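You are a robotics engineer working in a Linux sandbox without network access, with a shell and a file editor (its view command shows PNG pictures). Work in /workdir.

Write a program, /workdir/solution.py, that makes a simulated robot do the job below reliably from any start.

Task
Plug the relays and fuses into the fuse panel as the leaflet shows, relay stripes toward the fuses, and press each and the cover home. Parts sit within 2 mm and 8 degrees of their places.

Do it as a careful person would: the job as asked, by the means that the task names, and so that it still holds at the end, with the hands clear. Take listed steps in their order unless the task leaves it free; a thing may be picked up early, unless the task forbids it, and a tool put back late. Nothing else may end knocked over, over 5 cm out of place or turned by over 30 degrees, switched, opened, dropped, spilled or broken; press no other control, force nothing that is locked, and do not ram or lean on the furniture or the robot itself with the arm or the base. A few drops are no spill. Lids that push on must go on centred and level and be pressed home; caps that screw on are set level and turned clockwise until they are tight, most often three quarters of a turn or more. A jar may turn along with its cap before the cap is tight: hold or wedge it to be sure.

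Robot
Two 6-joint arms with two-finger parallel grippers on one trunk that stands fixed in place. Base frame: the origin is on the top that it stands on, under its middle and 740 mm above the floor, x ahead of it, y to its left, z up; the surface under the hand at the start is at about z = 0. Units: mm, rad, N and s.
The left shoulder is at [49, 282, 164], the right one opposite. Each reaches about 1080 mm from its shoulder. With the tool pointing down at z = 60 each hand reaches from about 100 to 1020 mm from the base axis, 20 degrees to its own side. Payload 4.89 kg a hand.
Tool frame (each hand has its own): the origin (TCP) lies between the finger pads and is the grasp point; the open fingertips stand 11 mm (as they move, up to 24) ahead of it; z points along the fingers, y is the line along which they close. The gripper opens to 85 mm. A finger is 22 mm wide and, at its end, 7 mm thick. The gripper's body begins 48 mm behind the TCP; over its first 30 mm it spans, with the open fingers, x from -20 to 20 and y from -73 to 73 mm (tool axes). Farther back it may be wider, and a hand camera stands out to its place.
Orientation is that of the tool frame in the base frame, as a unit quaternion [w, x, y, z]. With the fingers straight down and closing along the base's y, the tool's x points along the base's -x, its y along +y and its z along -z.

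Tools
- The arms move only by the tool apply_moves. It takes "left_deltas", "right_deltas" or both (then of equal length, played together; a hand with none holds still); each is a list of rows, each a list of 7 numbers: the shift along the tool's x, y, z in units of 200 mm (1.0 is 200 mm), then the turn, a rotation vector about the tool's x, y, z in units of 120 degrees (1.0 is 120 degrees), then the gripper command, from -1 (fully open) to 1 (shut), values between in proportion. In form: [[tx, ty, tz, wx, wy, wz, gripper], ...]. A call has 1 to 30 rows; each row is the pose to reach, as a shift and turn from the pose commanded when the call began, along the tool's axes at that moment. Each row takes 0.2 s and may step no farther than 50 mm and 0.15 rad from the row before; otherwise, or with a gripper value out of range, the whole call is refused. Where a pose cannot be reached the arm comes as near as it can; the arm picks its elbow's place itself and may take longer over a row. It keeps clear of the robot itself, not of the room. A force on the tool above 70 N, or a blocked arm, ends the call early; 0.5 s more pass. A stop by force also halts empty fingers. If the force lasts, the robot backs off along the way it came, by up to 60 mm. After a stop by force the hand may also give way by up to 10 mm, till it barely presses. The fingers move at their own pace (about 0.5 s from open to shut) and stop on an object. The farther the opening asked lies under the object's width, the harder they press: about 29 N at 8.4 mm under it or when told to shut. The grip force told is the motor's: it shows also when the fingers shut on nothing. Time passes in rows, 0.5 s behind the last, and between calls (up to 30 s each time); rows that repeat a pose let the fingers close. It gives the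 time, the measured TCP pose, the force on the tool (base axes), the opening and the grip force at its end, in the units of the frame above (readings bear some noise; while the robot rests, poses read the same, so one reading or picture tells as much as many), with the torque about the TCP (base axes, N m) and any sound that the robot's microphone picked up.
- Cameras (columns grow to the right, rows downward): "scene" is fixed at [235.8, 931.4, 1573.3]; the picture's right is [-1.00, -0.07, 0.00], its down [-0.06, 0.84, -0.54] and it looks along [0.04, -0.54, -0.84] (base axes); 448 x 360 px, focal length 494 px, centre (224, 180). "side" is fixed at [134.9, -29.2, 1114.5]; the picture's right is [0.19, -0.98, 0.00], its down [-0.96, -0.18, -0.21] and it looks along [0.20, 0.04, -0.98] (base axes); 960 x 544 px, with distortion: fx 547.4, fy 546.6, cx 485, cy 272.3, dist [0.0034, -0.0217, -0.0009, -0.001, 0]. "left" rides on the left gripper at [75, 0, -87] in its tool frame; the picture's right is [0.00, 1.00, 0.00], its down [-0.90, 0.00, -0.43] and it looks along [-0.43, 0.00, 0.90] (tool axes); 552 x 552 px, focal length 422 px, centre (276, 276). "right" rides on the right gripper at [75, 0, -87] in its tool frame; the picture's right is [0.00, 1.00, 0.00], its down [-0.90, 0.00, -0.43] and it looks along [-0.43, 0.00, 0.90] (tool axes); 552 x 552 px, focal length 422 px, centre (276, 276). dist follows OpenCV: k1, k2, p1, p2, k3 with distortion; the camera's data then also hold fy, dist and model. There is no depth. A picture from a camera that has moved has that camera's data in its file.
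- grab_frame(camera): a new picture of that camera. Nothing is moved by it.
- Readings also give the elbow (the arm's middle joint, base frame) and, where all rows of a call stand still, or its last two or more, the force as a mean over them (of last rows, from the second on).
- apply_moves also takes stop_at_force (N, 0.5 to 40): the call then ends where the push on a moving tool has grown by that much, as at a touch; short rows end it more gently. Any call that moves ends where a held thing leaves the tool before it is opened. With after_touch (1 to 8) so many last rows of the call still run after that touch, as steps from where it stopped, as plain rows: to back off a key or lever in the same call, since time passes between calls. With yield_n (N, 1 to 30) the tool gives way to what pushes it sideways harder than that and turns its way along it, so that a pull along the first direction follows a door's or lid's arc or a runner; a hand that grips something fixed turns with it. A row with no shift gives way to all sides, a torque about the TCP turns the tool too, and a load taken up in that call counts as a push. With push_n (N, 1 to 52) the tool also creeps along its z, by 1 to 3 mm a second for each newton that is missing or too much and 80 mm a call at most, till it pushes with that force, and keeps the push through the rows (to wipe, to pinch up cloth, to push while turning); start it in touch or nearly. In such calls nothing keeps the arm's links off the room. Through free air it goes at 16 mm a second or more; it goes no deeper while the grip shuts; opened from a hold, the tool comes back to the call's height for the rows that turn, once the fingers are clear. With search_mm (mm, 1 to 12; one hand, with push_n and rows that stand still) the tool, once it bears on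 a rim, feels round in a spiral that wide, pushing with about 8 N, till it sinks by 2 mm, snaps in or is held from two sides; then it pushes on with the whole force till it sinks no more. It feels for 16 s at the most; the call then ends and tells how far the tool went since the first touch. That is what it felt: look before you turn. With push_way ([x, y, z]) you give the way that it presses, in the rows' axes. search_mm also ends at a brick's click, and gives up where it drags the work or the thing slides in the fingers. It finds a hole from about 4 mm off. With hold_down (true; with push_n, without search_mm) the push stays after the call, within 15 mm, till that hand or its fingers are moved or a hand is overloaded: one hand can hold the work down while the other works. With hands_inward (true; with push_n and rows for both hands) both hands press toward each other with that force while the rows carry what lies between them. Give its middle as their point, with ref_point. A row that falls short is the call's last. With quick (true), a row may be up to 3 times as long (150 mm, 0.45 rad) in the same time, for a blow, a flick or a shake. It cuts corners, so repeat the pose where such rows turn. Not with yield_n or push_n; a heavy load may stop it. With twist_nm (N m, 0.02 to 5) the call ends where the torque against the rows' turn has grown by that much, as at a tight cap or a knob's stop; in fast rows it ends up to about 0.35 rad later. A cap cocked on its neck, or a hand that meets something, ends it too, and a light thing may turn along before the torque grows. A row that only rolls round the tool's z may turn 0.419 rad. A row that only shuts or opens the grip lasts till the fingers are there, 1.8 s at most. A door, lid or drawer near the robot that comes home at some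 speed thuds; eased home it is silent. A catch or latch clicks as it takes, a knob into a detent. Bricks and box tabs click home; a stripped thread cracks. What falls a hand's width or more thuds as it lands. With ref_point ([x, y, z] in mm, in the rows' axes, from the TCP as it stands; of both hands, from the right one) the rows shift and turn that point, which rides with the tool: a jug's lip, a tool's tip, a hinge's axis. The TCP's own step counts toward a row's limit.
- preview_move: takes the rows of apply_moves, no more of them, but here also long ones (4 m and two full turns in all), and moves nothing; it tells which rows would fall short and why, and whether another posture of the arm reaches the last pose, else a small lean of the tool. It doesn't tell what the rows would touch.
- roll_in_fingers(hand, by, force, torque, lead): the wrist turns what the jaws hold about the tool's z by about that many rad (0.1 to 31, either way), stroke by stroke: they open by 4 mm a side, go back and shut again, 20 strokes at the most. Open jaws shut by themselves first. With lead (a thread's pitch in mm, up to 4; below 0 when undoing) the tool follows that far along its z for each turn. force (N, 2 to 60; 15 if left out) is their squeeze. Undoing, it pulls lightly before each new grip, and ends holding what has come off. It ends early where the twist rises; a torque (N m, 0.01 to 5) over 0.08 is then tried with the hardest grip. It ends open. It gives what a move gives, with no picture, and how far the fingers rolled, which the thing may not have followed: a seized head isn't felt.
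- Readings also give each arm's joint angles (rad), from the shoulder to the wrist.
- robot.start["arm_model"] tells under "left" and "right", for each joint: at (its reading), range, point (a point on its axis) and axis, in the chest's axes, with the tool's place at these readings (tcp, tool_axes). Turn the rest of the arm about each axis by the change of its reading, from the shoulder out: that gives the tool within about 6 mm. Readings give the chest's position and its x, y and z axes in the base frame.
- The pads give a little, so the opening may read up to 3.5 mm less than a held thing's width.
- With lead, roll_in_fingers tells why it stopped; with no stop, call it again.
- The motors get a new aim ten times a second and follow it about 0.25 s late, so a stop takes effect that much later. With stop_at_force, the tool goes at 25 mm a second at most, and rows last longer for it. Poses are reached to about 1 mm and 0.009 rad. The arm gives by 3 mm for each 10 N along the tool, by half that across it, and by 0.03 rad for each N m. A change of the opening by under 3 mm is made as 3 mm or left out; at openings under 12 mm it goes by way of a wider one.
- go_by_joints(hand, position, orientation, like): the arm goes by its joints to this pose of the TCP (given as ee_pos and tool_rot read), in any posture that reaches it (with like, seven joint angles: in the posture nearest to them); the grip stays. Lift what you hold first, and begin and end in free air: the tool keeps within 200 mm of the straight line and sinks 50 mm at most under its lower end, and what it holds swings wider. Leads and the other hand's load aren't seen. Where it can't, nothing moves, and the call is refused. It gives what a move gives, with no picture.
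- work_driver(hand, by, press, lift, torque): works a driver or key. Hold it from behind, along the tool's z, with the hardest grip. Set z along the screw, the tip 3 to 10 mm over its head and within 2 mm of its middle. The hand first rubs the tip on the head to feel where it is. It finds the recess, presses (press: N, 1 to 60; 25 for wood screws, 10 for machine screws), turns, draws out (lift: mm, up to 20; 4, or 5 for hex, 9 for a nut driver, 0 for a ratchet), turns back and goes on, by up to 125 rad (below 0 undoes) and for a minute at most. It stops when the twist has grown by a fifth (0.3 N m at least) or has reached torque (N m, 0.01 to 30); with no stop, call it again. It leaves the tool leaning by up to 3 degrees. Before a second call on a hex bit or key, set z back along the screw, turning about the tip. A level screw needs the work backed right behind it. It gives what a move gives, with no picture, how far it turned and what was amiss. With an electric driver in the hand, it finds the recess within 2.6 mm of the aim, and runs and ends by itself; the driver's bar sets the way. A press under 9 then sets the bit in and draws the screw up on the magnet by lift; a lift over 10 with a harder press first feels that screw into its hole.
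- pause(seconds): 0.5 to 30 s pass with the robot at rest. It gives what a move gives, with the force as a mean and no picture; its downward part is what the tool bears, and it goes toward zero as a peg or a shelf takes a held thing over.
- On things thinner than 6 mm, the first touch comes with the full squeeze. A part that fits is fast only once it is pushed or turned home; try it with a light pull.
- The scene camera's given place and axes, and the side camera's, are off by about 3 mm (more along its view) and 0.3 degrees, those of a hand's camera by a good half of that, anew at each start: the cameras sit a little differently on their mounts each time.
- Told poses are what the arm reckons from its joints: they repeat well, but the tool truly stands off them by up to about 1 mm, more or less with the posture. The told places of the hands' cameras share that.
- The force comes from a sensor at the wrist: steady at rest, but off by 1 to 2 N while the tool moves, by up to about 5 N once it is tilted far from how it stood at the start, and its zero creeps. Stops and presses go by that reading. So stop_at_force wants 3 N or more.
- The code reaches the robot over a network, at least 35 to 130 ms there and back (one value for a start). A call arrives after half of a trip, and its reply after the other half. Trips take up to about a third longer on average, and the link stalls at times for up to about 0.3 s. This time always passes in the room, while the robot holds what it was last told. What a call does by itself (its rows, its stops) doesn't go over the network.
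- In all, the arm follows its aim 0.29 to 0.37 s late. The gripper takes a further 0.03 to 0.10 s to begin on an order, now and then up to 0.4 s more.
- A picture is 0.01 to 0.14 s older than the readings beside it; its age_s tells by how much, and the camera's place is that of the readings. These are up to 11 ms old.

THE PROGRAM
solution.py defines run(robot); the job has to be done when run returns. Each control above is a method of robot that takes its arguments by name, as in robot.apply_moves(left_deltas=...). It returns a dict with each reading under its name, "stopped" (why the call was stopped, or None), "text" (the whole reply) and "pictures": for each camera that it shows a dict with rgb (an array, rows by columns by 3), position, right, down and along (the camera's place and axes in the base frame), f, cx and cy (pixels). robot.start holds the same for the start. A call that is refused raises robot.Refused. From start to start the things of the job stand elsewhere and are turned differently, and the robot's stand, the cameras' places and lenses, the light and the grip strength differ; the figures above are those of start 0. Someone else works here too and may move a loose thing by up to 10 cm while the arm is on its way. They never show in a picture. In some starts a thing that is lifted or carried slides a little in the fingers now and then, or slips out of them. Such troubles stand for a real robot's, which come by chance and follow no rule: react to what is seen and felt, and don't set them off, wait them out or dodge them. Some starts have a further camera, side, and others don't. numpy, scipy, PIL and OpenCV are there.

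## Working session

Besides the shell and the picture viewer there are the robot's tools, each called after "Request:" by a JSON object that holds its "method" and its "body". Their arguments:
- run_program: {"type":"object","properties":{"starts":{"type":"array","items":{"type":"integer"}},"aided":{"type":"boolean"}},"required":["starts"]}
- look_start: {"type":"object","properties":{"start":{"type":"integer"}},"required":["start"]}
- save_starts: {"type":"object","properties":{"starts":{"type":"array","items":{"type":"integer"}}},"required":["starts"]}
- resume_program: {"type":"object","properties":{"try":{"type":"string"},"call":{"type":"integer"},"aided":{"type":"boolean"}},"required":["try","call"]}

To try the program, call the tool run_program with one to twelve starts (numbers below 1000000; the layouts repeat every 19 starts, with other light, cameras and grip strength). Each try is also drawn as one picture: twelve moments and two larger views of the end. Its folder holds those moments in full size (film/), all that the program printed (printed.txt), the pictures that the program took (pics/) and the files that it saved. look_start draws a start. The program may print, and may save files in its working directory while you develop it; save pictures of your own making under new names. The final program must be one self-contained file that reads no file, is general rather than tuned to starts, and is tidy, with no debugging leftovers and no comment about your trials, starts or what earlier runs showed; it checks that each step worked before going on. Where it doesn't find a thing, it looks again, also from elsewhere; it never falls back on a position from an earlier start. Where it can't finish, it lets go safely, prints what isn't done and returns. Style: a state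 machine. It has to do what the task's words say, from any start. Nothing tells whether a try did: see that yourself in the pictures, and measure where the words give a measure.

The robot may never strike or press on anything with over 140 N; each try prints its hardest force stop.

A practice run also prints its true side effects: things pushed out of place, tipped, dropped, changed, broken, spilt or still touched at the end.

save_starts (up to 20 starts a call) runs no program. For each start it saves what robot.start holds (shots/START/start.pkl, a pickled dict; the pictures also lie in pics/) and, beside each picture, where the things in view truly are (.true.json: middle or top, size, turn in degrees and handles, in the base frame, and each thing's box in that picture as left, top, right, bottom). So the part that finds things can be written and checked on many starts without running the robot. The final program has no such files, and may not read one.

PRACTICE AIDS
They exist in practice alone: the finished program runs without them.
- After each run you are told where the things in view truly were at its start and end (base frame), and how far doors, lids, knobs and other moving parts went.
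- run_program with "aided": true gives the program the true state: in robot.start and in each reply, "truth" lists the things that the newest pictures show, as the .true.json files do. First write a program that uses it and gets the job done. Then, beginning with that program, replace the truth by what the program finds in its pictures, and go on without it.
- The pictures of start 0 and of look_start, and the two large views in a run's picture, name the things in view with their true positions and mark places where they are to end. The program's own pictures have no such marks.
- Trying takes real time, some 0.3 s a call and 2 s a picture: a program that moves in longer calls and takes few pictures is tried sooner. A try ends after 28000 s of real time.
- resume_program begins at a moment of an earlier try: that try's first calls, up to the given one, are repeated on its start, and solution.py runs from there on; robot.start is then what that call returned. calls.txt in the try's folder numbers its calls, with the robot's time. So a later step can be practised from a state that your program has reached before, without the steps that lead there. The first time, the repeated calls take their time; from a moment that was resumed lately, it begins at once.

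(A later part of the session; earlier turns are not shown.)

```bash
cd /workdir; ls; wc -l src/*.py; cat src/h_plan.py
```

```text
build.sh
dev
pics
runs
shots
solution.py
src
start0
work
   137 src/a_geometry.py
    99 src/b_things.py
   244 src/c_body.py
    91 src/d_arm.py
   180 src/e_picture.py
   163 src/f_fit.py
   286 src/g_find.py
   244 src/h_plan.py
   137 src/i_rig.py
   404 src/j_job.py
  1985 total
# --------------------------------------------------------------------------------------
# Planning how to take, carry and drag things
# --------------------------------------------------------------------------------------

HOVER = 40.0
LET_GO_HEIGHT = 4.0
SELF_MARGINS = (55.0, 30.0, 12.0)
GRIP_WIDTH = {"fuse": 29.1, "relay": 28.0, "cover": 42.0}
# Points (across, up) on a side face that the pads should cover. A fuse is held by its lip.
GRIP_ZONE = {"fuse": grid(np.linspace(-4, 4, 7), (-0.5, -1.5, -2.5, -6, -10)),
             "relay": grid(np.linspace(-12, 12, 7), (-2, -5, -9, -13, -17, -22)),
             "cover": grid((-36, -22, -9, -3, 3, 9, 22, 36), (5, 10, 15, 20, 25))}
SOCKET_ROOM = {"fuse": 0.3, "relay": 1.5, "cover": 1.5}
CLOSING_TURNS = {"fuse": [0], "relay": [0, 90], "cover": [0]}
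# The attitudes in which a thing may be laid down to be taken anew.
LAID_DOWN = {kind: [(LYING[kind][0] @ turn(Z, roll * DEG), LYING[kind][1]) for roll in rolls]
             for kind, rolls in (("fuse", [0, 180]), ("relay", [0, 90, 180, 270]), ("cover", [0]))}
LAID_DOWN["relay"].append(ON_ITS_PINS)
STEEPEST_LEAN = 66 * DEG


@dataclass
class Move:
    """Takes a thing with the tool at grasp, in the thing's frame, and brings it to the goal."""
    arm: Arm
    grasp: np.ndarray
    opening: float
    goal: np.ndarray
    merit: float = 0.0
    plugs_in: bool = False


def finger_height(tools, gap):
    return placed(tools, finger_points(gap))[..., 2].min(axis=-1)


def hand_height(tools):
    spheres = hand_spheres(WIDE_OPEN)
    return (placed(tools, spheres[:, :3])[..., 2] - spheres[:, 3]).min(axis=-1)


def upright_enough(tools):
    return -tools[..., 2, 2] > math.cos(STEEPEST_LEAN)


def grasps_of(kind, rests):
    """Tool poses in a thing's frame, and the share of its grip zone that the pads cover at each.

    Each rest is a pose of the thing and the height that the fingers must stay above there.
    """
    zone, width = GRIP_ZONE[kind], GRIP_WIDTH[kind]
    zone, tip = np.c_[np.zeros(len(zone)), zone], fingertip(width)
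    reach = np.abs(zone[:, 1]).max() / 2 + 6
    quarter, lean, flip, across = grid(CLOSING_TURNS[kind], range(0, 360, 5), (0, 180), np.linspace(-reach, reach, 11)).T
    sides = turn(Z, quarter * DEG)
    grasps = (sides @ shift(zone.mean(axis=0)) @ turn(X, lean * DEG) @ frame(Y, -Z) @ turn(Z, flip * DEG)
              @ shift(across[:, None] * X + (12 - tip) * Z))
    usable = np.all([upright_enough(pose @ grasps) for pose, _ in rests], axis=0)
    grasps, sides = grasps[usable], sides[usable]
    back = np.zeros(len(grasps))
    for pose, floor in rests:
        tools = pose @ grasps
        back = np.maximum(back, (floor - finger_height(tools, width)) / -tools[:, 2, 2])
    back = back + np.array([[0], [2], [4], [8], [12], [16]])
    grasps = grasps @ shift(-back[..., None] * Z)
    pads = placed(inverse(grasps) @ sides, zone)
    holds = (ramp(PAD_HALF_WIDTH - np.abs(pads[..., 0]), -1, 1) * ramp(tip - pads[..., 2], -1, 1)).mean(axis=-1)
    return grasps.reshape(-1, 4, 4), holds.ravel()


def varied(grasps, merits, count):
    """The numbers of the best grasps, no two of them of nearly the same attitude."""
    chosen, merits = [], merits.copy()
    while len(chosen) < count and (merits > 0).any():
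        chosen.append(merits.argmax())
        merits[apart(grasps[chosen[-1]], grasps)[1] < 0.25] = -1
    return chosen


class Planner:
    """Finds ways to handle one thing among the others."""

    def __init__(self, thing, others, homes, rooms, failures):
        self.thing, self.others, self.homes, self.rooms, self.failures = thing, others, homes, rooms, failures
        self.kind, self.width, self.arms = thing.kind, GRIP_WIDTH[thing.kind], list(rooms)
        self.panel = next(other for other in others if other.kind == "panel")
        self.on_edge = self.kind == "fuse" and abs(thing.pose[2, 1]) < 0.3
        self.rest = (thing.pose, floor_under(thing.centre, others) + 1.5)

    def spare(self, arm, tools, opening, shuts=True):
        """The room that is left when the hand comes straight down to each of these poses and shuts there."""
        room, shut = self.rooms[arm], finger_points(self.width - 6) if opening and shuts else None
        spare = room.clearance(arm.chain, tools, opening, shut, on_table=True)
        for height in (HOVER, 12):
            free = spare > 0
            spare[free] = np.minimum(spare[free], room.clearance(arm.chain, raised(tools[free], height), opening, shut))
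        for failed_arm, failed in self.failures:
            if failed_arm is arm and len(tools):
                distance, angle = apart(failed, tools)
                spare[(distance < 20) & (angle < 0.2)] = -1
        return spare

    def picks(self, arm, pose, grasps, holds):
        """The merit of each grasp, below zero where it can't be taken, and the opening for it."""
        tools = pose @ grasps
        merits, openings = np.full(len(tools), -1.0), np.zeros(len(tools))
        for play, bonus in ((16, 0.15), (9, 0.0)):
            opening = self.width + play
            spare = self.spare(arm, tools, opening)
            for height in (10, 20):
                fingers = placed(raised(tools, height), finger_points(opening))
                spare[SHAPES[self.kind][0].moved(pose).distance(fingers).min(axis=-1) < 2] = -1
            merit = np.where(spare > 1, holds + bonus + np.minimum(spare, 7) / 20, -1)
            openings[merit > merits], merits = opening, np.maximum(merit, merits)
        return merits, openings

    def plug_grasps(self, arm, rest, home):
        """The grasps of a resting thing with which an arm can also plug it in."""
        home = raised(home, LET_GO_HEIGHT)
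        grasps, holds = grasps_of(self.kind, [rest, (home, PANEL_TOP + LET_GO_HEIGHT + 1)])
        grasps, holds = grasps[holds > 0.4], holds[holds > 0.4]
        spare = self.spare(arm, home @ grasps, self.width + 9)
        usable = spare > SOCKET_ROOM[self.kind]
        if self.rooms[arm].self_margin == SELF_MARGINS[-1]:
            # As a last resort the fingers may brush a neighbour's sides.
            usable = self.spare(arm, home @ grasps, self.width + 9, shuts=False) > 1.5
        steepness = -np.maximum((home @ grasps)[:, 2, 2], (rest[0] @ grasps)[:, 2, 2])
        return grasps[usable], (holds + np.clip(spare, 0, 7) / 15 + 0.8 * steepness)[usable]

    def direct(self):
        """The best move that takes the thing straight to one of its homes, or None."""
        moves = []
        for (rank, arm), home in itertools.product(enumerate(self.arms), self.homes[:2 * self.thing.facing_known]):
            grasps, holds = self.plug_grasps(arm, self.rest, home)
            merits, openings = self.picks(arm, self.thing.pose, grasps, holds)
            if (merits > 0).any():
                best = merits.argmax()
                moves.append(Move(arm, grasps[best], openings[best], home, merits[best] - 0.05 * rank, True))
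        return max(moves, key=lambda move: move.merit, default=None)

    def free_places(self):
        """Places on the table with room around them, the handiest first."""
        places = grid(np.arange(90, 640, 30), np.arange(-540, 541, 30), [8])
        room = np.min([box.distance(places) for other in self.others for box in other.boxes()], axis=0)
        inside = -TABLE.moved(self.panel.pose).distance(places - 100 * Z)
        cost = length(places - self.panel.centre) + 0.5 * length(places - self.thing.centre) - 2 * np.minimum(room, 80)
        return places[np.argsort(cost)][((room > 45) & (inside > 80))[np.argsort(cost)]]

    def final_grasps(self, attitude):
        """A few arms and grasps that would plug the thing in from this attitude."""
        found, pose = [], at_rest(self.kind, attitude, 0, 0, 0)
        for arm, home in itertools.product(self.arms, self.homes):
            grasps, holds = self.plug_grasps(arm, (pose, 1.5), home)
            found += [(arm, grasps[index]) for index in varied(grasps, holds * (hand_height(pose @ grasps) > 12), 4)]
        return found

    def handy_picks(self, arm, rests):
        """A few good moves of different attitude that only take the thing up."""
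        grasps, holds = grasps_of(self.kind, rests)
        grasps, holds = grasps[holds > 0.25], holds[holds > 0.25]
        merits, openings = self.picks(arm, rests[0][0], grasps, holds - 0.5 * (1 + (rests[0][0] @ grasps)[:, 2, 2]))
        return [Move(arm, grasps[index], openings[index], None, merits[index]) for index in varied(grasps, merits, 6)]

    def fetch(self):
        """A move that lays the thing down where it can be taken for plugging in, or None."""
        places = self.free_places()
        for attitude in sorted(LAID_DOWN[self.kind], key=lambda attitude: -attitude[0][2, :3] @ self.thing.pose[2, :3]):
            rests = [self.rest, (at_rest(self.kind, attitude, 0, 0, 0), 1.5)]
            moves = sorted((move for arm in self.arms for move in self.handy_picks(arm, rests)),
                           key=lambda move: -move.merit)
            finals = self.final_grasps(attitude) if moves else []
            for first in range(0, len(places) if finals else 0, 40):
                x, y, yaw = np.array([(*place[:2], yaw * DEG) for place in places[first:first + 40]
                                      for yaw in range(0, 360, 30)]).T
                goals, usable = at_rest(self.kind, attitude, x, y, yaw), np.zeros(len(x), bool)
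                for arm, grasp in finals:
                    usable[~usable] = self.spare(arm, goals[~usable] @ grasp, self.width + 16) > 9
                for move in moves:
                    free = goals[usable][self.spare(move.arm, goals[usable] @ move.grasp, self.width + 16) > 6]
                    if len(free):
                        # The hand should not have to swing far with its load.
                        joints = move.arm.chain.solve(np.array([self.thing.pose, *free]) @ move.grasp)[0]
                        move.goal = free[np.argmin(np.abs(joints[1:] - joints[0]).sum(axis=-1)
                                                   + np.linspace(0, 2, len(free)))]
                        return move
        return None

    def slides(self):
        """Shifts over the table that meet nothing, those that leave most room beside the thing first."""
        thing = self.thing
        boxes = POST + [box for other in self.others for box in other.boxes()]
        bearing, distance = grid(np.arange(0, 360, 10) * DEG, (20, 35, 60, 100, 160)).T
        slides = distance[:, None] * turn(Z, bearing)[:, :3, 0]

        def gaps(points):
            return np.min([box.distance(points).min(axis=-1) for box in boxes], axis=0)

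        points = placed(thing.pose, outline_points(self.kind)[::2])
        passing = gaps(points + np.linspace(0, 1, 15)[:, None, None, None] * slides[:, None])
        rubbing = np.maximum(np.minimum(passing[0], 2) - passing.min(axis=0), 0)
        across = thing.pose[:3, :2].T[np.abs(thing.pose[2, :2]).argmin()]
        beside = placed(upright(*thing.centre[:2], heading(across), thing.centre[2]), grid((-26, 26), (-11, 11), [0]))
        inward = length(thing.centre - self.panel.centre) - length(thing.centre + slides - self.panel.centre)
        merits = (np.minimum(gaps(beside + slides[:, None]), 18) + 0.3 * np.minimum(passing[-1], 20)
                  + 0.05 * inward - 0.05 * distance - 8 * rubbing)
        merits[TABLE.moved(self.panel.pose).distance((thing.centre + slides) * (1, 1, 0) - 100 * Z) > -50] = -np.inf
        if self.on_edge:
            # A fuse that stands on an edge is to be tipped over.
            merits[(np.abs(unit(slides) @ thing.pose[:3, 1]) < 0.7) | (distance > 60)] = -np.inf
        chosen = []
        while len(chosen) < 10 and merits.max() > -15:
            chosen.append(slides[merits.argmax()])
            merits[length(slides - chosen[-1]) < 0.4 * length(chosen[-1])] = -np.inf
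        return chosen

    def drag(self):
        """A move that slides the thing under the shut fingertips, if it can to where it can be taken; or None."""
        thing = self.thing
        if (self.rooms[self.arms[0]].self_margin > SELF_MARGINS[-1] and not self.on_edge
                and any(self.handy_picks(arm, [self.rest]) for arm in self.arms)):
            return None
        top = thing.centre + (60 - min(entry_depth(box, thing.centre + 60 * Z, -Z) for box in thing.boxes())) * Z
        lean, bearing, spin = grid((0, 18, 36, 52), range(0, 360, 30), range(0, 360, 45)).T * DEG
        tools = turn(Z, bearing) @ turn(Y, lean) @ turn(Z, spin - bearing) @ FINGERS_DOWN
        tips = placed(tools, finger_points(0))
        lowest = np.exp(tips[..., 2].min(axis=-1, keepdims=True) - tips[..., 2])[..., None]
        tools = shift(top - np.sum(tips * lowest, axis=1) / lowest.sum(axis=1)) @ tools
        starts = {arm: self.spare(arm, raised(tools, 2), 0) for arm in self.arms}
        moves = []
        for slide, arm in itertools.product(self.slides(), self.arms):
            spare = starts[arm].copy()
            for share in (1, 0.66, 0.33):
                free = spare > 1
                spare[free] = np.minimum(spare[free], self.spare(arm, shift(share * slide + 2 * Z) @ tools[free], 0))
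            if spare.max() > 1:
                best = np.where(spare > 1, np.minimum(spare, 6) - 20 * lean, -np.inf).argmax()
                move = Move(arm, inverse(thing.pose) @ tools[best], 0.0, shift(slide) @ thing.pose)
                rest = (shift(0.9 * slide) @ thing.pose, self.rest[1])
                if any(self.handy_picks(taker, [rest]) for taker in self.arms):
                    return move
                moves.append(move)
        return min(moves, key=lambda move: length(origin_of(move.goal) - self.panel.centre), default=None)
```

```bash
cd /workdir; cat src/j_job.py
```

```text
# --------------------------------------------------------------------------------------
# The job
# --------------------------------------------------------------------------------------

LEAST_EVIDENCE = {"fuse": 0.6, "relay": 0.5, "cover": 0.5}
# Where the pins are tried, relative to the socket, when they don't go in at first.
PECKS = np.array(sorted(grid((0, -1.3, 1.3, -2.6, 2.6), (0, -1.4, 1.4, -2.8, 2.8, -4.2, 4.2), [0]),
                        key=lambda peck: length(peck * (1.2, 1, 1))))[:23]
MOST_SURVEYS, MOST_TRIES = 10, 30


class State(enum.Enum):
    START = enum.auto()
    FIND_PANEL = enum.auto()
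    MEASURE_PANEL = enum.auto()
    SURVEY = enum.auto()
    LOCATE = enum.auto()
    PLAN = enum.auto()
    APPROACH = enum.auto()
    DRAG = enum.auto()
    PICK = enum.auto()
    CARRY = enum.auto()
    SET_DOWN = enum.auto()
    PLUG_IN = enum.auto()
    PRESS = enum.auto()
    CHECK_PARTS = enum.auto()
    FINISH = enum.auto()
    DONE = enum.auto()


class Job:
    """The state machine: each state is the method of its name, which returns the next state."""

    def __init__(self, robot):
        self.rig = Rig(robot)
        self.steps = STEPS + [("cover", "", 0)]
        self.fixed, self.panels, self.seated = [], {}, {}
        self.offsets = {arm: np.zeros(3) for arm in self.rig.arms}
        self.pictures, self.phantoms, self.failures = [], [], []
        self.part = self.move = self.doubted = self.gripped = None
        self.surveys = self.tries = 0

    def run(self):
        state = State.START
        while state is not State.DONE:
            state = getattr(self, state.name.lower())()

    # What is known

    @property
    def others(self):
        return [thing for thing in self.rig.things if thing is not self.part]

    def home(self, arm):
        """Where the step's part belongs, as this arm reckons its own poses."""
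        kind, _, socket = self.steps[0]
        return self.panels[arm] @ home_on_panel(kind, socket)

    def holding(self):
        return -5 < self.move.arm.gap - GRIP_WIDTH[self.part.kind] < 2.5

    def take_stock(self, pictures):
        """Finds the blocks and all that is still loose."""
        things = list(self.fixed)
        blocks = ["relay block", "fuse block"]
        for picture in pictures:
            picture.hide(things)
        view = TopView(pictures)
        things += choose([found for kind in blocks for found in find_large(kind, view, things)], blocks, 0.45)
        for picture in pictures:
            picture.hide(things)
        view = TopView(pictures)
        candidates = [(score - 0.1 * sum(name == thing.name and length(thing.centre - place) < 15
                                         for name, place in self.phantoms), thing)
                      for kind, colour in sorted({step[:2] for step in self.steps})
                      for score, thing in find_loose(kind, colour, view, things)]
        self.rig.things = things + choose(candidates, [f"{colour} {kind}".strip() for kind, colour, _ in self.steps], 0.3)
        self.part = None

    # States

    def start(self):
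        """Lifts both hands well above the table and draws them back."""
        for arm in self.rig.arms:
            arm.line(raised(arm.aim, max(390 - arm.aim[2, 3], 10)))
        for arm in self.rig.arms:
            self.rig.park(arm)
        self.rig.keep_out.append(UNKNOWN_WALL)
        return State.FIND_PANEL

    def find_panel(self):
        self.surveys += 1
        if self.surveys > MOST_SURVEYS:
            return State.FINISH
        pictures = self.rig.scan([])
        leaflet = find_leaflet(pictures)
        for picture in pictures:
            picture.hide([leaflet])
        panels = choose(find_large("panel", TopView(pictures), [leaflet]), ["panel"], 0.5)
        if not panels:
            return State.FIND_PANEL
        self.fixed = [panels[0], leaflet]
        self.rig.keep_out = [WALL.moved(leaflet.pose)] + [box.moved(panels[0].pose) for box in NEXT_TABLES]
        self.take_stock(pictures)
        return State.MEASURE_PANEL

    def measure_panel(self):
        """Each hand sights the slots from several sides, which also tells how its camera sits."""
        panel = self.fixed[0]
        for arm in list(self.rig.arms):
            pictures = []
            for y, lean in ((0, (-0.2, 0)), (-60, (0, 0.45)), (0, (0.45, 0)), (60, (0, -0.45))):
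                target = placed(panel.pose, y * Y[None])[0]
                picture = self.rig.look(target, unit(np.r_[lean, 1]), 230, [], pictures, [arm])
                pictures += [picture] if picture else []
            measured = measure_panel(pictures, panel.pose)
            if measured is None:
                return State.FIND_PANEL
            self.panels[arm], arm.camera_error = measured
        panel.pose = between(*self.panels.values(), 0.5)
        return State.LOCATE

    def survey(self):
        self.surveys += 1
        if self.surveys > MOST_SURVEYS:
            return State.FINISH
        self.take_stock(self.rig.scan(self.fixed))
        return State.LOCATE

    def locate(self):
        """Looks closely at a part for the present step, and at what lies around it."""
        self.tries += 1
        if self.tries > MOST_TRIES:
            return State.FINISH
        kind, colour, _ = self.steps[0]
        if self.part is None:
            loose = [thing for thing in self.rig.things
                     if (thing.kind, thing.colour) == (kind, colour) and thing not in self.fixed]
            if not loose:
                return State.SURVEY
            # One that has fallen on the panel goes first, as it may be in the way there.
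            self.part = max(loose, key=lambda thing: self.fixed[0].boxes()[0].distance(thing.centre * (1, 1, 0)) < 5)
        part, others = self.part, self.others
        found, evidence, self.pictures = part, 0.0, []
        for number in range(4):
            side = {"relay": found.pose[:3, 2], "fuse": 0.6 * found.pose[:3, 2], "cover": -X}[kind]
            picture = self.rig.look(found.centre, unit(1.1 * Z + side * (number > 0)), 260 if kind == "cover" else 180,
                                    others, self.pictures)
            if picture is None:
                break
            self.pictures.append(picture)
            found, evidence = examine(found if evidence > LEAST_EVIDENCE[kind] else part, self.pictures, others)
            if evidence < LEAST_EVIDENCE[kind] - 0.2 or number and found.facing_known:
                break
        if evidence < LEAST_EVIDENCE[kind] or intrudes(found, self.fixed) or not true_to_colour(found, self.pictures):
            return self.search_nearby()
        part.pose, part.facing_known = found.pose, found.facing_known
        self.refit_neighbours()
        return State.PLAN

    def search_nearby(self):
        """Looks for the missing part in the newest pictures; failing that, all over the table."""
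        part, others = self.part, self.others
        self.phantoms.append((part.name, part.centre))
        candidates = find_loose(part.kind, part.colour, TopView(self.pictures), others) if self.pictures else []
        found = choose([(score, thing) for score, thing in candidates if length(thing.centre - part.centre) > 8],
                       [part.name], LEAST_EVIDENCE[part.kind])
        if not found:
            return State.SURVEY
        part.pose = found[0].pose
        return State.LOCATE

    def refit_neighbours(self):
        for thing in self.others:
            if thing not in self.fixed and min(box.distance(self.part.centre) for box in thing.boxes()) < 70:
                for picture in self.pictures:
                    picture.hide([other for other in self.rig.things if other is not thing])
                pose, evidence = refit(thing, self.pictures)
                if evidence > 0.55:
                    thing.pose = pose

    def plan(self):
        """Chooses between taking the part straight home, laying it down elsewhere first, and dragging it free."""
        home = self.home(self.rig.arms[0])
        homes = [home, home @ turn(Z, math.pi)][:2 if self.part.kind == "fuse" else 1]
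        wide, fair, tight = SELF_MARGINS
        ways = [(Planner.direct, wide), (Planner.fetch, wide), (Planner.direct, fair), (Planner.fetch, fair),
                (Planner.drag, wide), (Planner.drag, fair),
                (Planner.direct, tight), (Planner.fetch, tight), (Planner.drag, tight)]
        for way, margin in ways:
            rooms = {arm: self.rig.room(arm, margin, self.others) for arm in self.rig.arms}
            self.move = way(Planner(self.part, self.others, homes, rooms, self.failures))
            if self.move:
                if self.move.plugs_in:
                    self.move.goal = self.home(self.move.arm) @ inverse(home) @ self.move.goal
                return State.APPROACH
        self.failures = []
        return State.SURVEY

    def give_up_pose(self, tool):
        self.failures.append((self.move.arm, tool))
        self.tries += 1

    def approach(self):
        """Brings the hand over the part and checks that it is still there."""
        arm, part = self.move.arm, self.part
        if self.tries > MOST_TRIES:
            return State.FINISH
        tool, slid = part.pose @ self.move.grasp, self.move.goal @ self.move.grasp
        then = [tool, raised(tool, HOVER)] if self.move.opening else [tool, slid, raised(slid, HOVER)]
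        if not self.rig.go(arm, raised(tool, HOVER), then=then):
            self.give_up_pose(tool)
            return State.PLAN
        picture = self.rig.picture(arm, self.others)
        if picture.shows(part.boxes()[0].corners()[None], 45).mean() > 0.4:
            pose, evidence = refit(part, [picture])
            if evidence > LEAST_EVIDENCE[part.kind] - 0.12 and apart(pose, part.pose)[0] < 5:
                part.pose = between(part.pose, pose, 0.5)
            elif self.doubted is None or length(self.doubted - part.centre) > 4:
                self.doubted = part.centre
                return State.LOCATE
        arm.grip(self.move.opening)
        return State.PICK if self.move.opening else State.DRAG

    def drag(self):
        """Presses lightly on the part's top with shut fingers and slides it."""
        arm, tool = self.move.arm, self.part.pose @ self.move.grasp
        slide = origin_of(self.move.goal) - origin_of(self.part.pose)
        arm.line(raised(tool, 10), stop_at_force=5)
        touched = not arm.line(raised(tool, -6), step=1.5, stop_at_force=3.5)
        if touched and apart(tool, arm.pose)[0] < 8:
            start = arm.pose
            arm.line(shift(slide) @ start, step=4, push_n=5, push_way=(-start[2, :3]).tolist())
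            self.part.pose = shift(0.9 * (origin_of(arm.pose) - origin_of(start)) * (1, 1, 0)) @ self.part.pose
        else:
            self.give_up_pose(tool)
        arm.line(raised(arm.pose, HOVER + 5))
        return State.LOCATE

    def pick(self):
        part, move, arm = self.part, self.move, self.move.arm
        tool = part.pose @ move.grasp
        arm.line(raised(tool, HOVER - 5))
        arm.line(tool, step=5, rest=2, stop_at_force=6)
        if apart(tool, arm.pose)[0] < 3.5:
            if arm.reply["stopped"]:
                arm.line(raised(arm.pose, 2))
            # The jaws centre and square the part; what is off within their plane stays.
            off = inverse(tool) @ arm.pose
            move.grasp = nudged(move.grasp, np.r_[origin_of(off), turn_vector(off)] * (1, 0, 1, 0, 1, 0))
            arm.grip(0.0)
            if self.holding():
                # The cover is too clear to be watched in the hand.
                self.gripped = self.rig.picture(arm, []) if move.plugs_in and part.kind != "cover" else None
                arm.line(raised(arm.aim, HOVER), step=14)
                self.rig.things = self.others
                return State.CARRY
            arm.grip(move.opening)
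        self.give_up_pose(tool)
        arm.line(raised(arm.pose, HOVER + 5))
        return State.LOCATE

    def carry(self):
        move, arm = self.move, self.move.arm
        load = placed(inverse(move.grasp), outline_points(self.part.kind))
        tool = move.goal @ move.grasp
        arrived = self.holding() and self.rig.go(arm, raised(tool, HOVER), load, [tool])
        if not self.holding():
            return self.dropped()
        if not arrived or self.gripped and has_slid(self.part.kind, move.grasp, self.gripped, self.rig.picture(arm, [])):
            return self.take_back()
        return State.PLUG_IN if move.plugs_in else State.SET_DOWN

    def dropped(self):
        """Notes that the part has left the fingers and lies somewhere below them."""
        arm = self.move.arm
        self.part.pose = at_rest(self.part.kind, LYING[self.part.kind], *origin_of(arm.pose)[:2], 0.0)
        self.rig.things = self.others + [self.part]
        arm.line(raised(arm.pose, HOVER))
        return State.SURVEY

    def take_back(self):
        """Turns the move into one that lays the part down where it was taken."""
        move = self.move
        if move.goal is self.part.pose:
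            return State.FINISH
        self.give_up_pose(move.goal @ move.grasp)
        move.goal, move.plugs_in, self.gripped = self.part.pose, False, None
        return State.CARRY

    def let_go(self, pose):
        arm = self.move.arm
        arm.grip(GRIP_WIDTH[self.part.kind] + 9)
        self.part.pose = pose
        self.rig.things = self.others + [self.part]
        arm.line(raised(arm.pose, HOVER), step=14)

    def set_down(self):
        move, arm = self.move, self.move.arm
        tool = move.goal @ move.grasp
        if arm.line(raised(tool, 8), step=8, stop_at_force=6):
            arm.line(raised(tool, -4), step=1.5, stop_at_force=4)
        if not self.holding():
            return self.dropped()
        if arm.pose[2, 3] - tool[2, 3] > 7 and move.goal is not self.part.pose:
            arm.line(raised(tool, HOVER + 10))
            return self.take_back()
        self.let_go(move.goal)
        return State.LOCATE

    def plug_in(self):
        """Lowers the pins into the socket, feeling around for it if they stand on the panel."""
        move, arm = self.move, self.move.arm
        rims = [9.0 if self.part.kind == "cover" else PIN_LENGTH]

        def place():
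            return origin_of(arm.pose @ inverse(move.grasp)) - origin_of(move.goal)

        for peck in PECKS + self.offsets[arm]:
            rim = min(np.percentile(rims, 75), rims[0] + 2)
            if place()[2] < rim + 4:
                arm.line(raised(arm.pose, rim + 5 - place()[2]))
            arm.line(shift(peck + (rim + 3) * Z) @ move.goal @ move.grasp, step=8, rest=2, stop_at_force=6)
            for least, force in ((-5, 8), (1.5, 8), (3, 13)):
                if least < rim - place()[2] < 7:
                    arm.line(raised(arm.aim, rim - 11.5 - place()[2]), step=1.5, stop_at_force=force)
            if not self.holding():
                return self.dropped()
            if rim - place()[2] > 4.3:
                self.offsets[arm] += 0.4 * (np.clip(place(), -2, 2) * (1, 1, 0) - self.offsets[arm])
                self.let_go(raised(move.goal, np.clip(place()[2], 0, 6)))
                return State.PRESS
            rims.append(place()[2])
            if len(rims) > 3 and min(rims[1:]) > rims[0] + 5:
                break
        arm.line(raised(arm.pose, HOVER))
        return self.take_back()

    def go_over(self, arm, kind, home):
        """Brings the hand over a thing at home. Returns the pose in which shut fingers touch its top, or None."""
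        top = shift(self.offsets[arm]) @ raised(home, SHAPES[kind][0].corners()[:, 2].max() + fingertip(0))
        tools = top @ turn(Z, np.arange(4) * 90 * DEG) @ FINGERS_DOWN
        tools = tools[np.argsort(np.abs(arm.chain.solve(tools)[0] - arm.joints).max(axis=-1))]
        return next((tool for tool in tools if self.rig.go(arm, raised(tool, HOVER - 10))), None)

    def push_home(self, arm, tool):
        """Presses down with shut fingers; tells whether they end at the height of the pose."""
        arm.opening = 0.0
        arm.line(raised(tool, 14), rest=3 if arm.gap > 5 else 1)
        for force in (28, 40):
            arm.line(raised(tool, -16), step=2, stop_at_force=force)
            height = arm.pose[2, 3] - tool[2, 3]
            if not 1.3 < height < 8:
                break
            arm.line(raised(arm.pose, 4))
        arm.line(raised(tool, HOVER - 10))
        return -3 < height <= 1.3

    def press(self):
        """Looks whether the part stands in its socket, presses it home and checks its height."""
        arm, part, home = self.move.arm, self.part, self.move.goal
        for along in (0, -85, 85) if part.kind == "cover" else [0]:
            tool = self.go_over(arm, part.kind, home @ shift(along * Y))
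            if tool is None:
                return State.LOCATE
            if part.kind != "cover":
                pose, evidence = refit(part, [self.rig.picture(arm, self.others)])
                if evidence < 0.36 or apart(pose, part.pose)[0] > 6:
                    return State.LOCATE
            if not self.push_home(arm, tool):
                self.tries += 1
                return State.PLAN if part.kind == "cover" else State.LOCATE
        part.pose = home
        self.fixed.append(part)
        self.seated[self.steps.pop(0)] = part
        self.part, self.failures, self.tries, self.surveys = None, [], 0, 0
        return {0: State.FINISH, 1: State.CHECK_PARTS}.get(len(self.steps), State.LOCATE)

    def check_parts(self):
        """Before the cover goes on, feels whether every part still sits home; takes up again what doesn't."""
        arm, loose = self.move.arm, []
        for step, part in list(self.seated.items()):
            tool = self.go_over(arm, part.kind, self.panels[arm] @ home_on_panel(step[0], step[2]))
            if tool is not None and not self.push_home(arm, tool):
                loose.append(step)
                self.fixed.remove(self.seated.pop(step))
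        self.steps = loose + self.steps
        return State.SURVEY if loose else State.LOCATE

    def finish(self):
        """Lays down what is still held, clears the hands away and tells what isn't done."""
        if self.part and self.move and self.holding() and not self.move.arm.opening:
            arm = self.move.arm
            arm.line(raised(arm.pose, -arm.pose[2, 3]), step=5, stop_at_force=5)
            self.let_go(arm.pose @ inverse(self.move.grasp))
        for arm in self.rig.arms:
            self.rig.park(arm)
        missing = [f"{colour} {kind}".strip() for kind, colour, _ in self.steps]
        print("Not done: " + ", ".join(missing) if missing else "All parts and the cover are pressed home.")
        return State.DONE


def run(robot):
    Job(robot).run()
```

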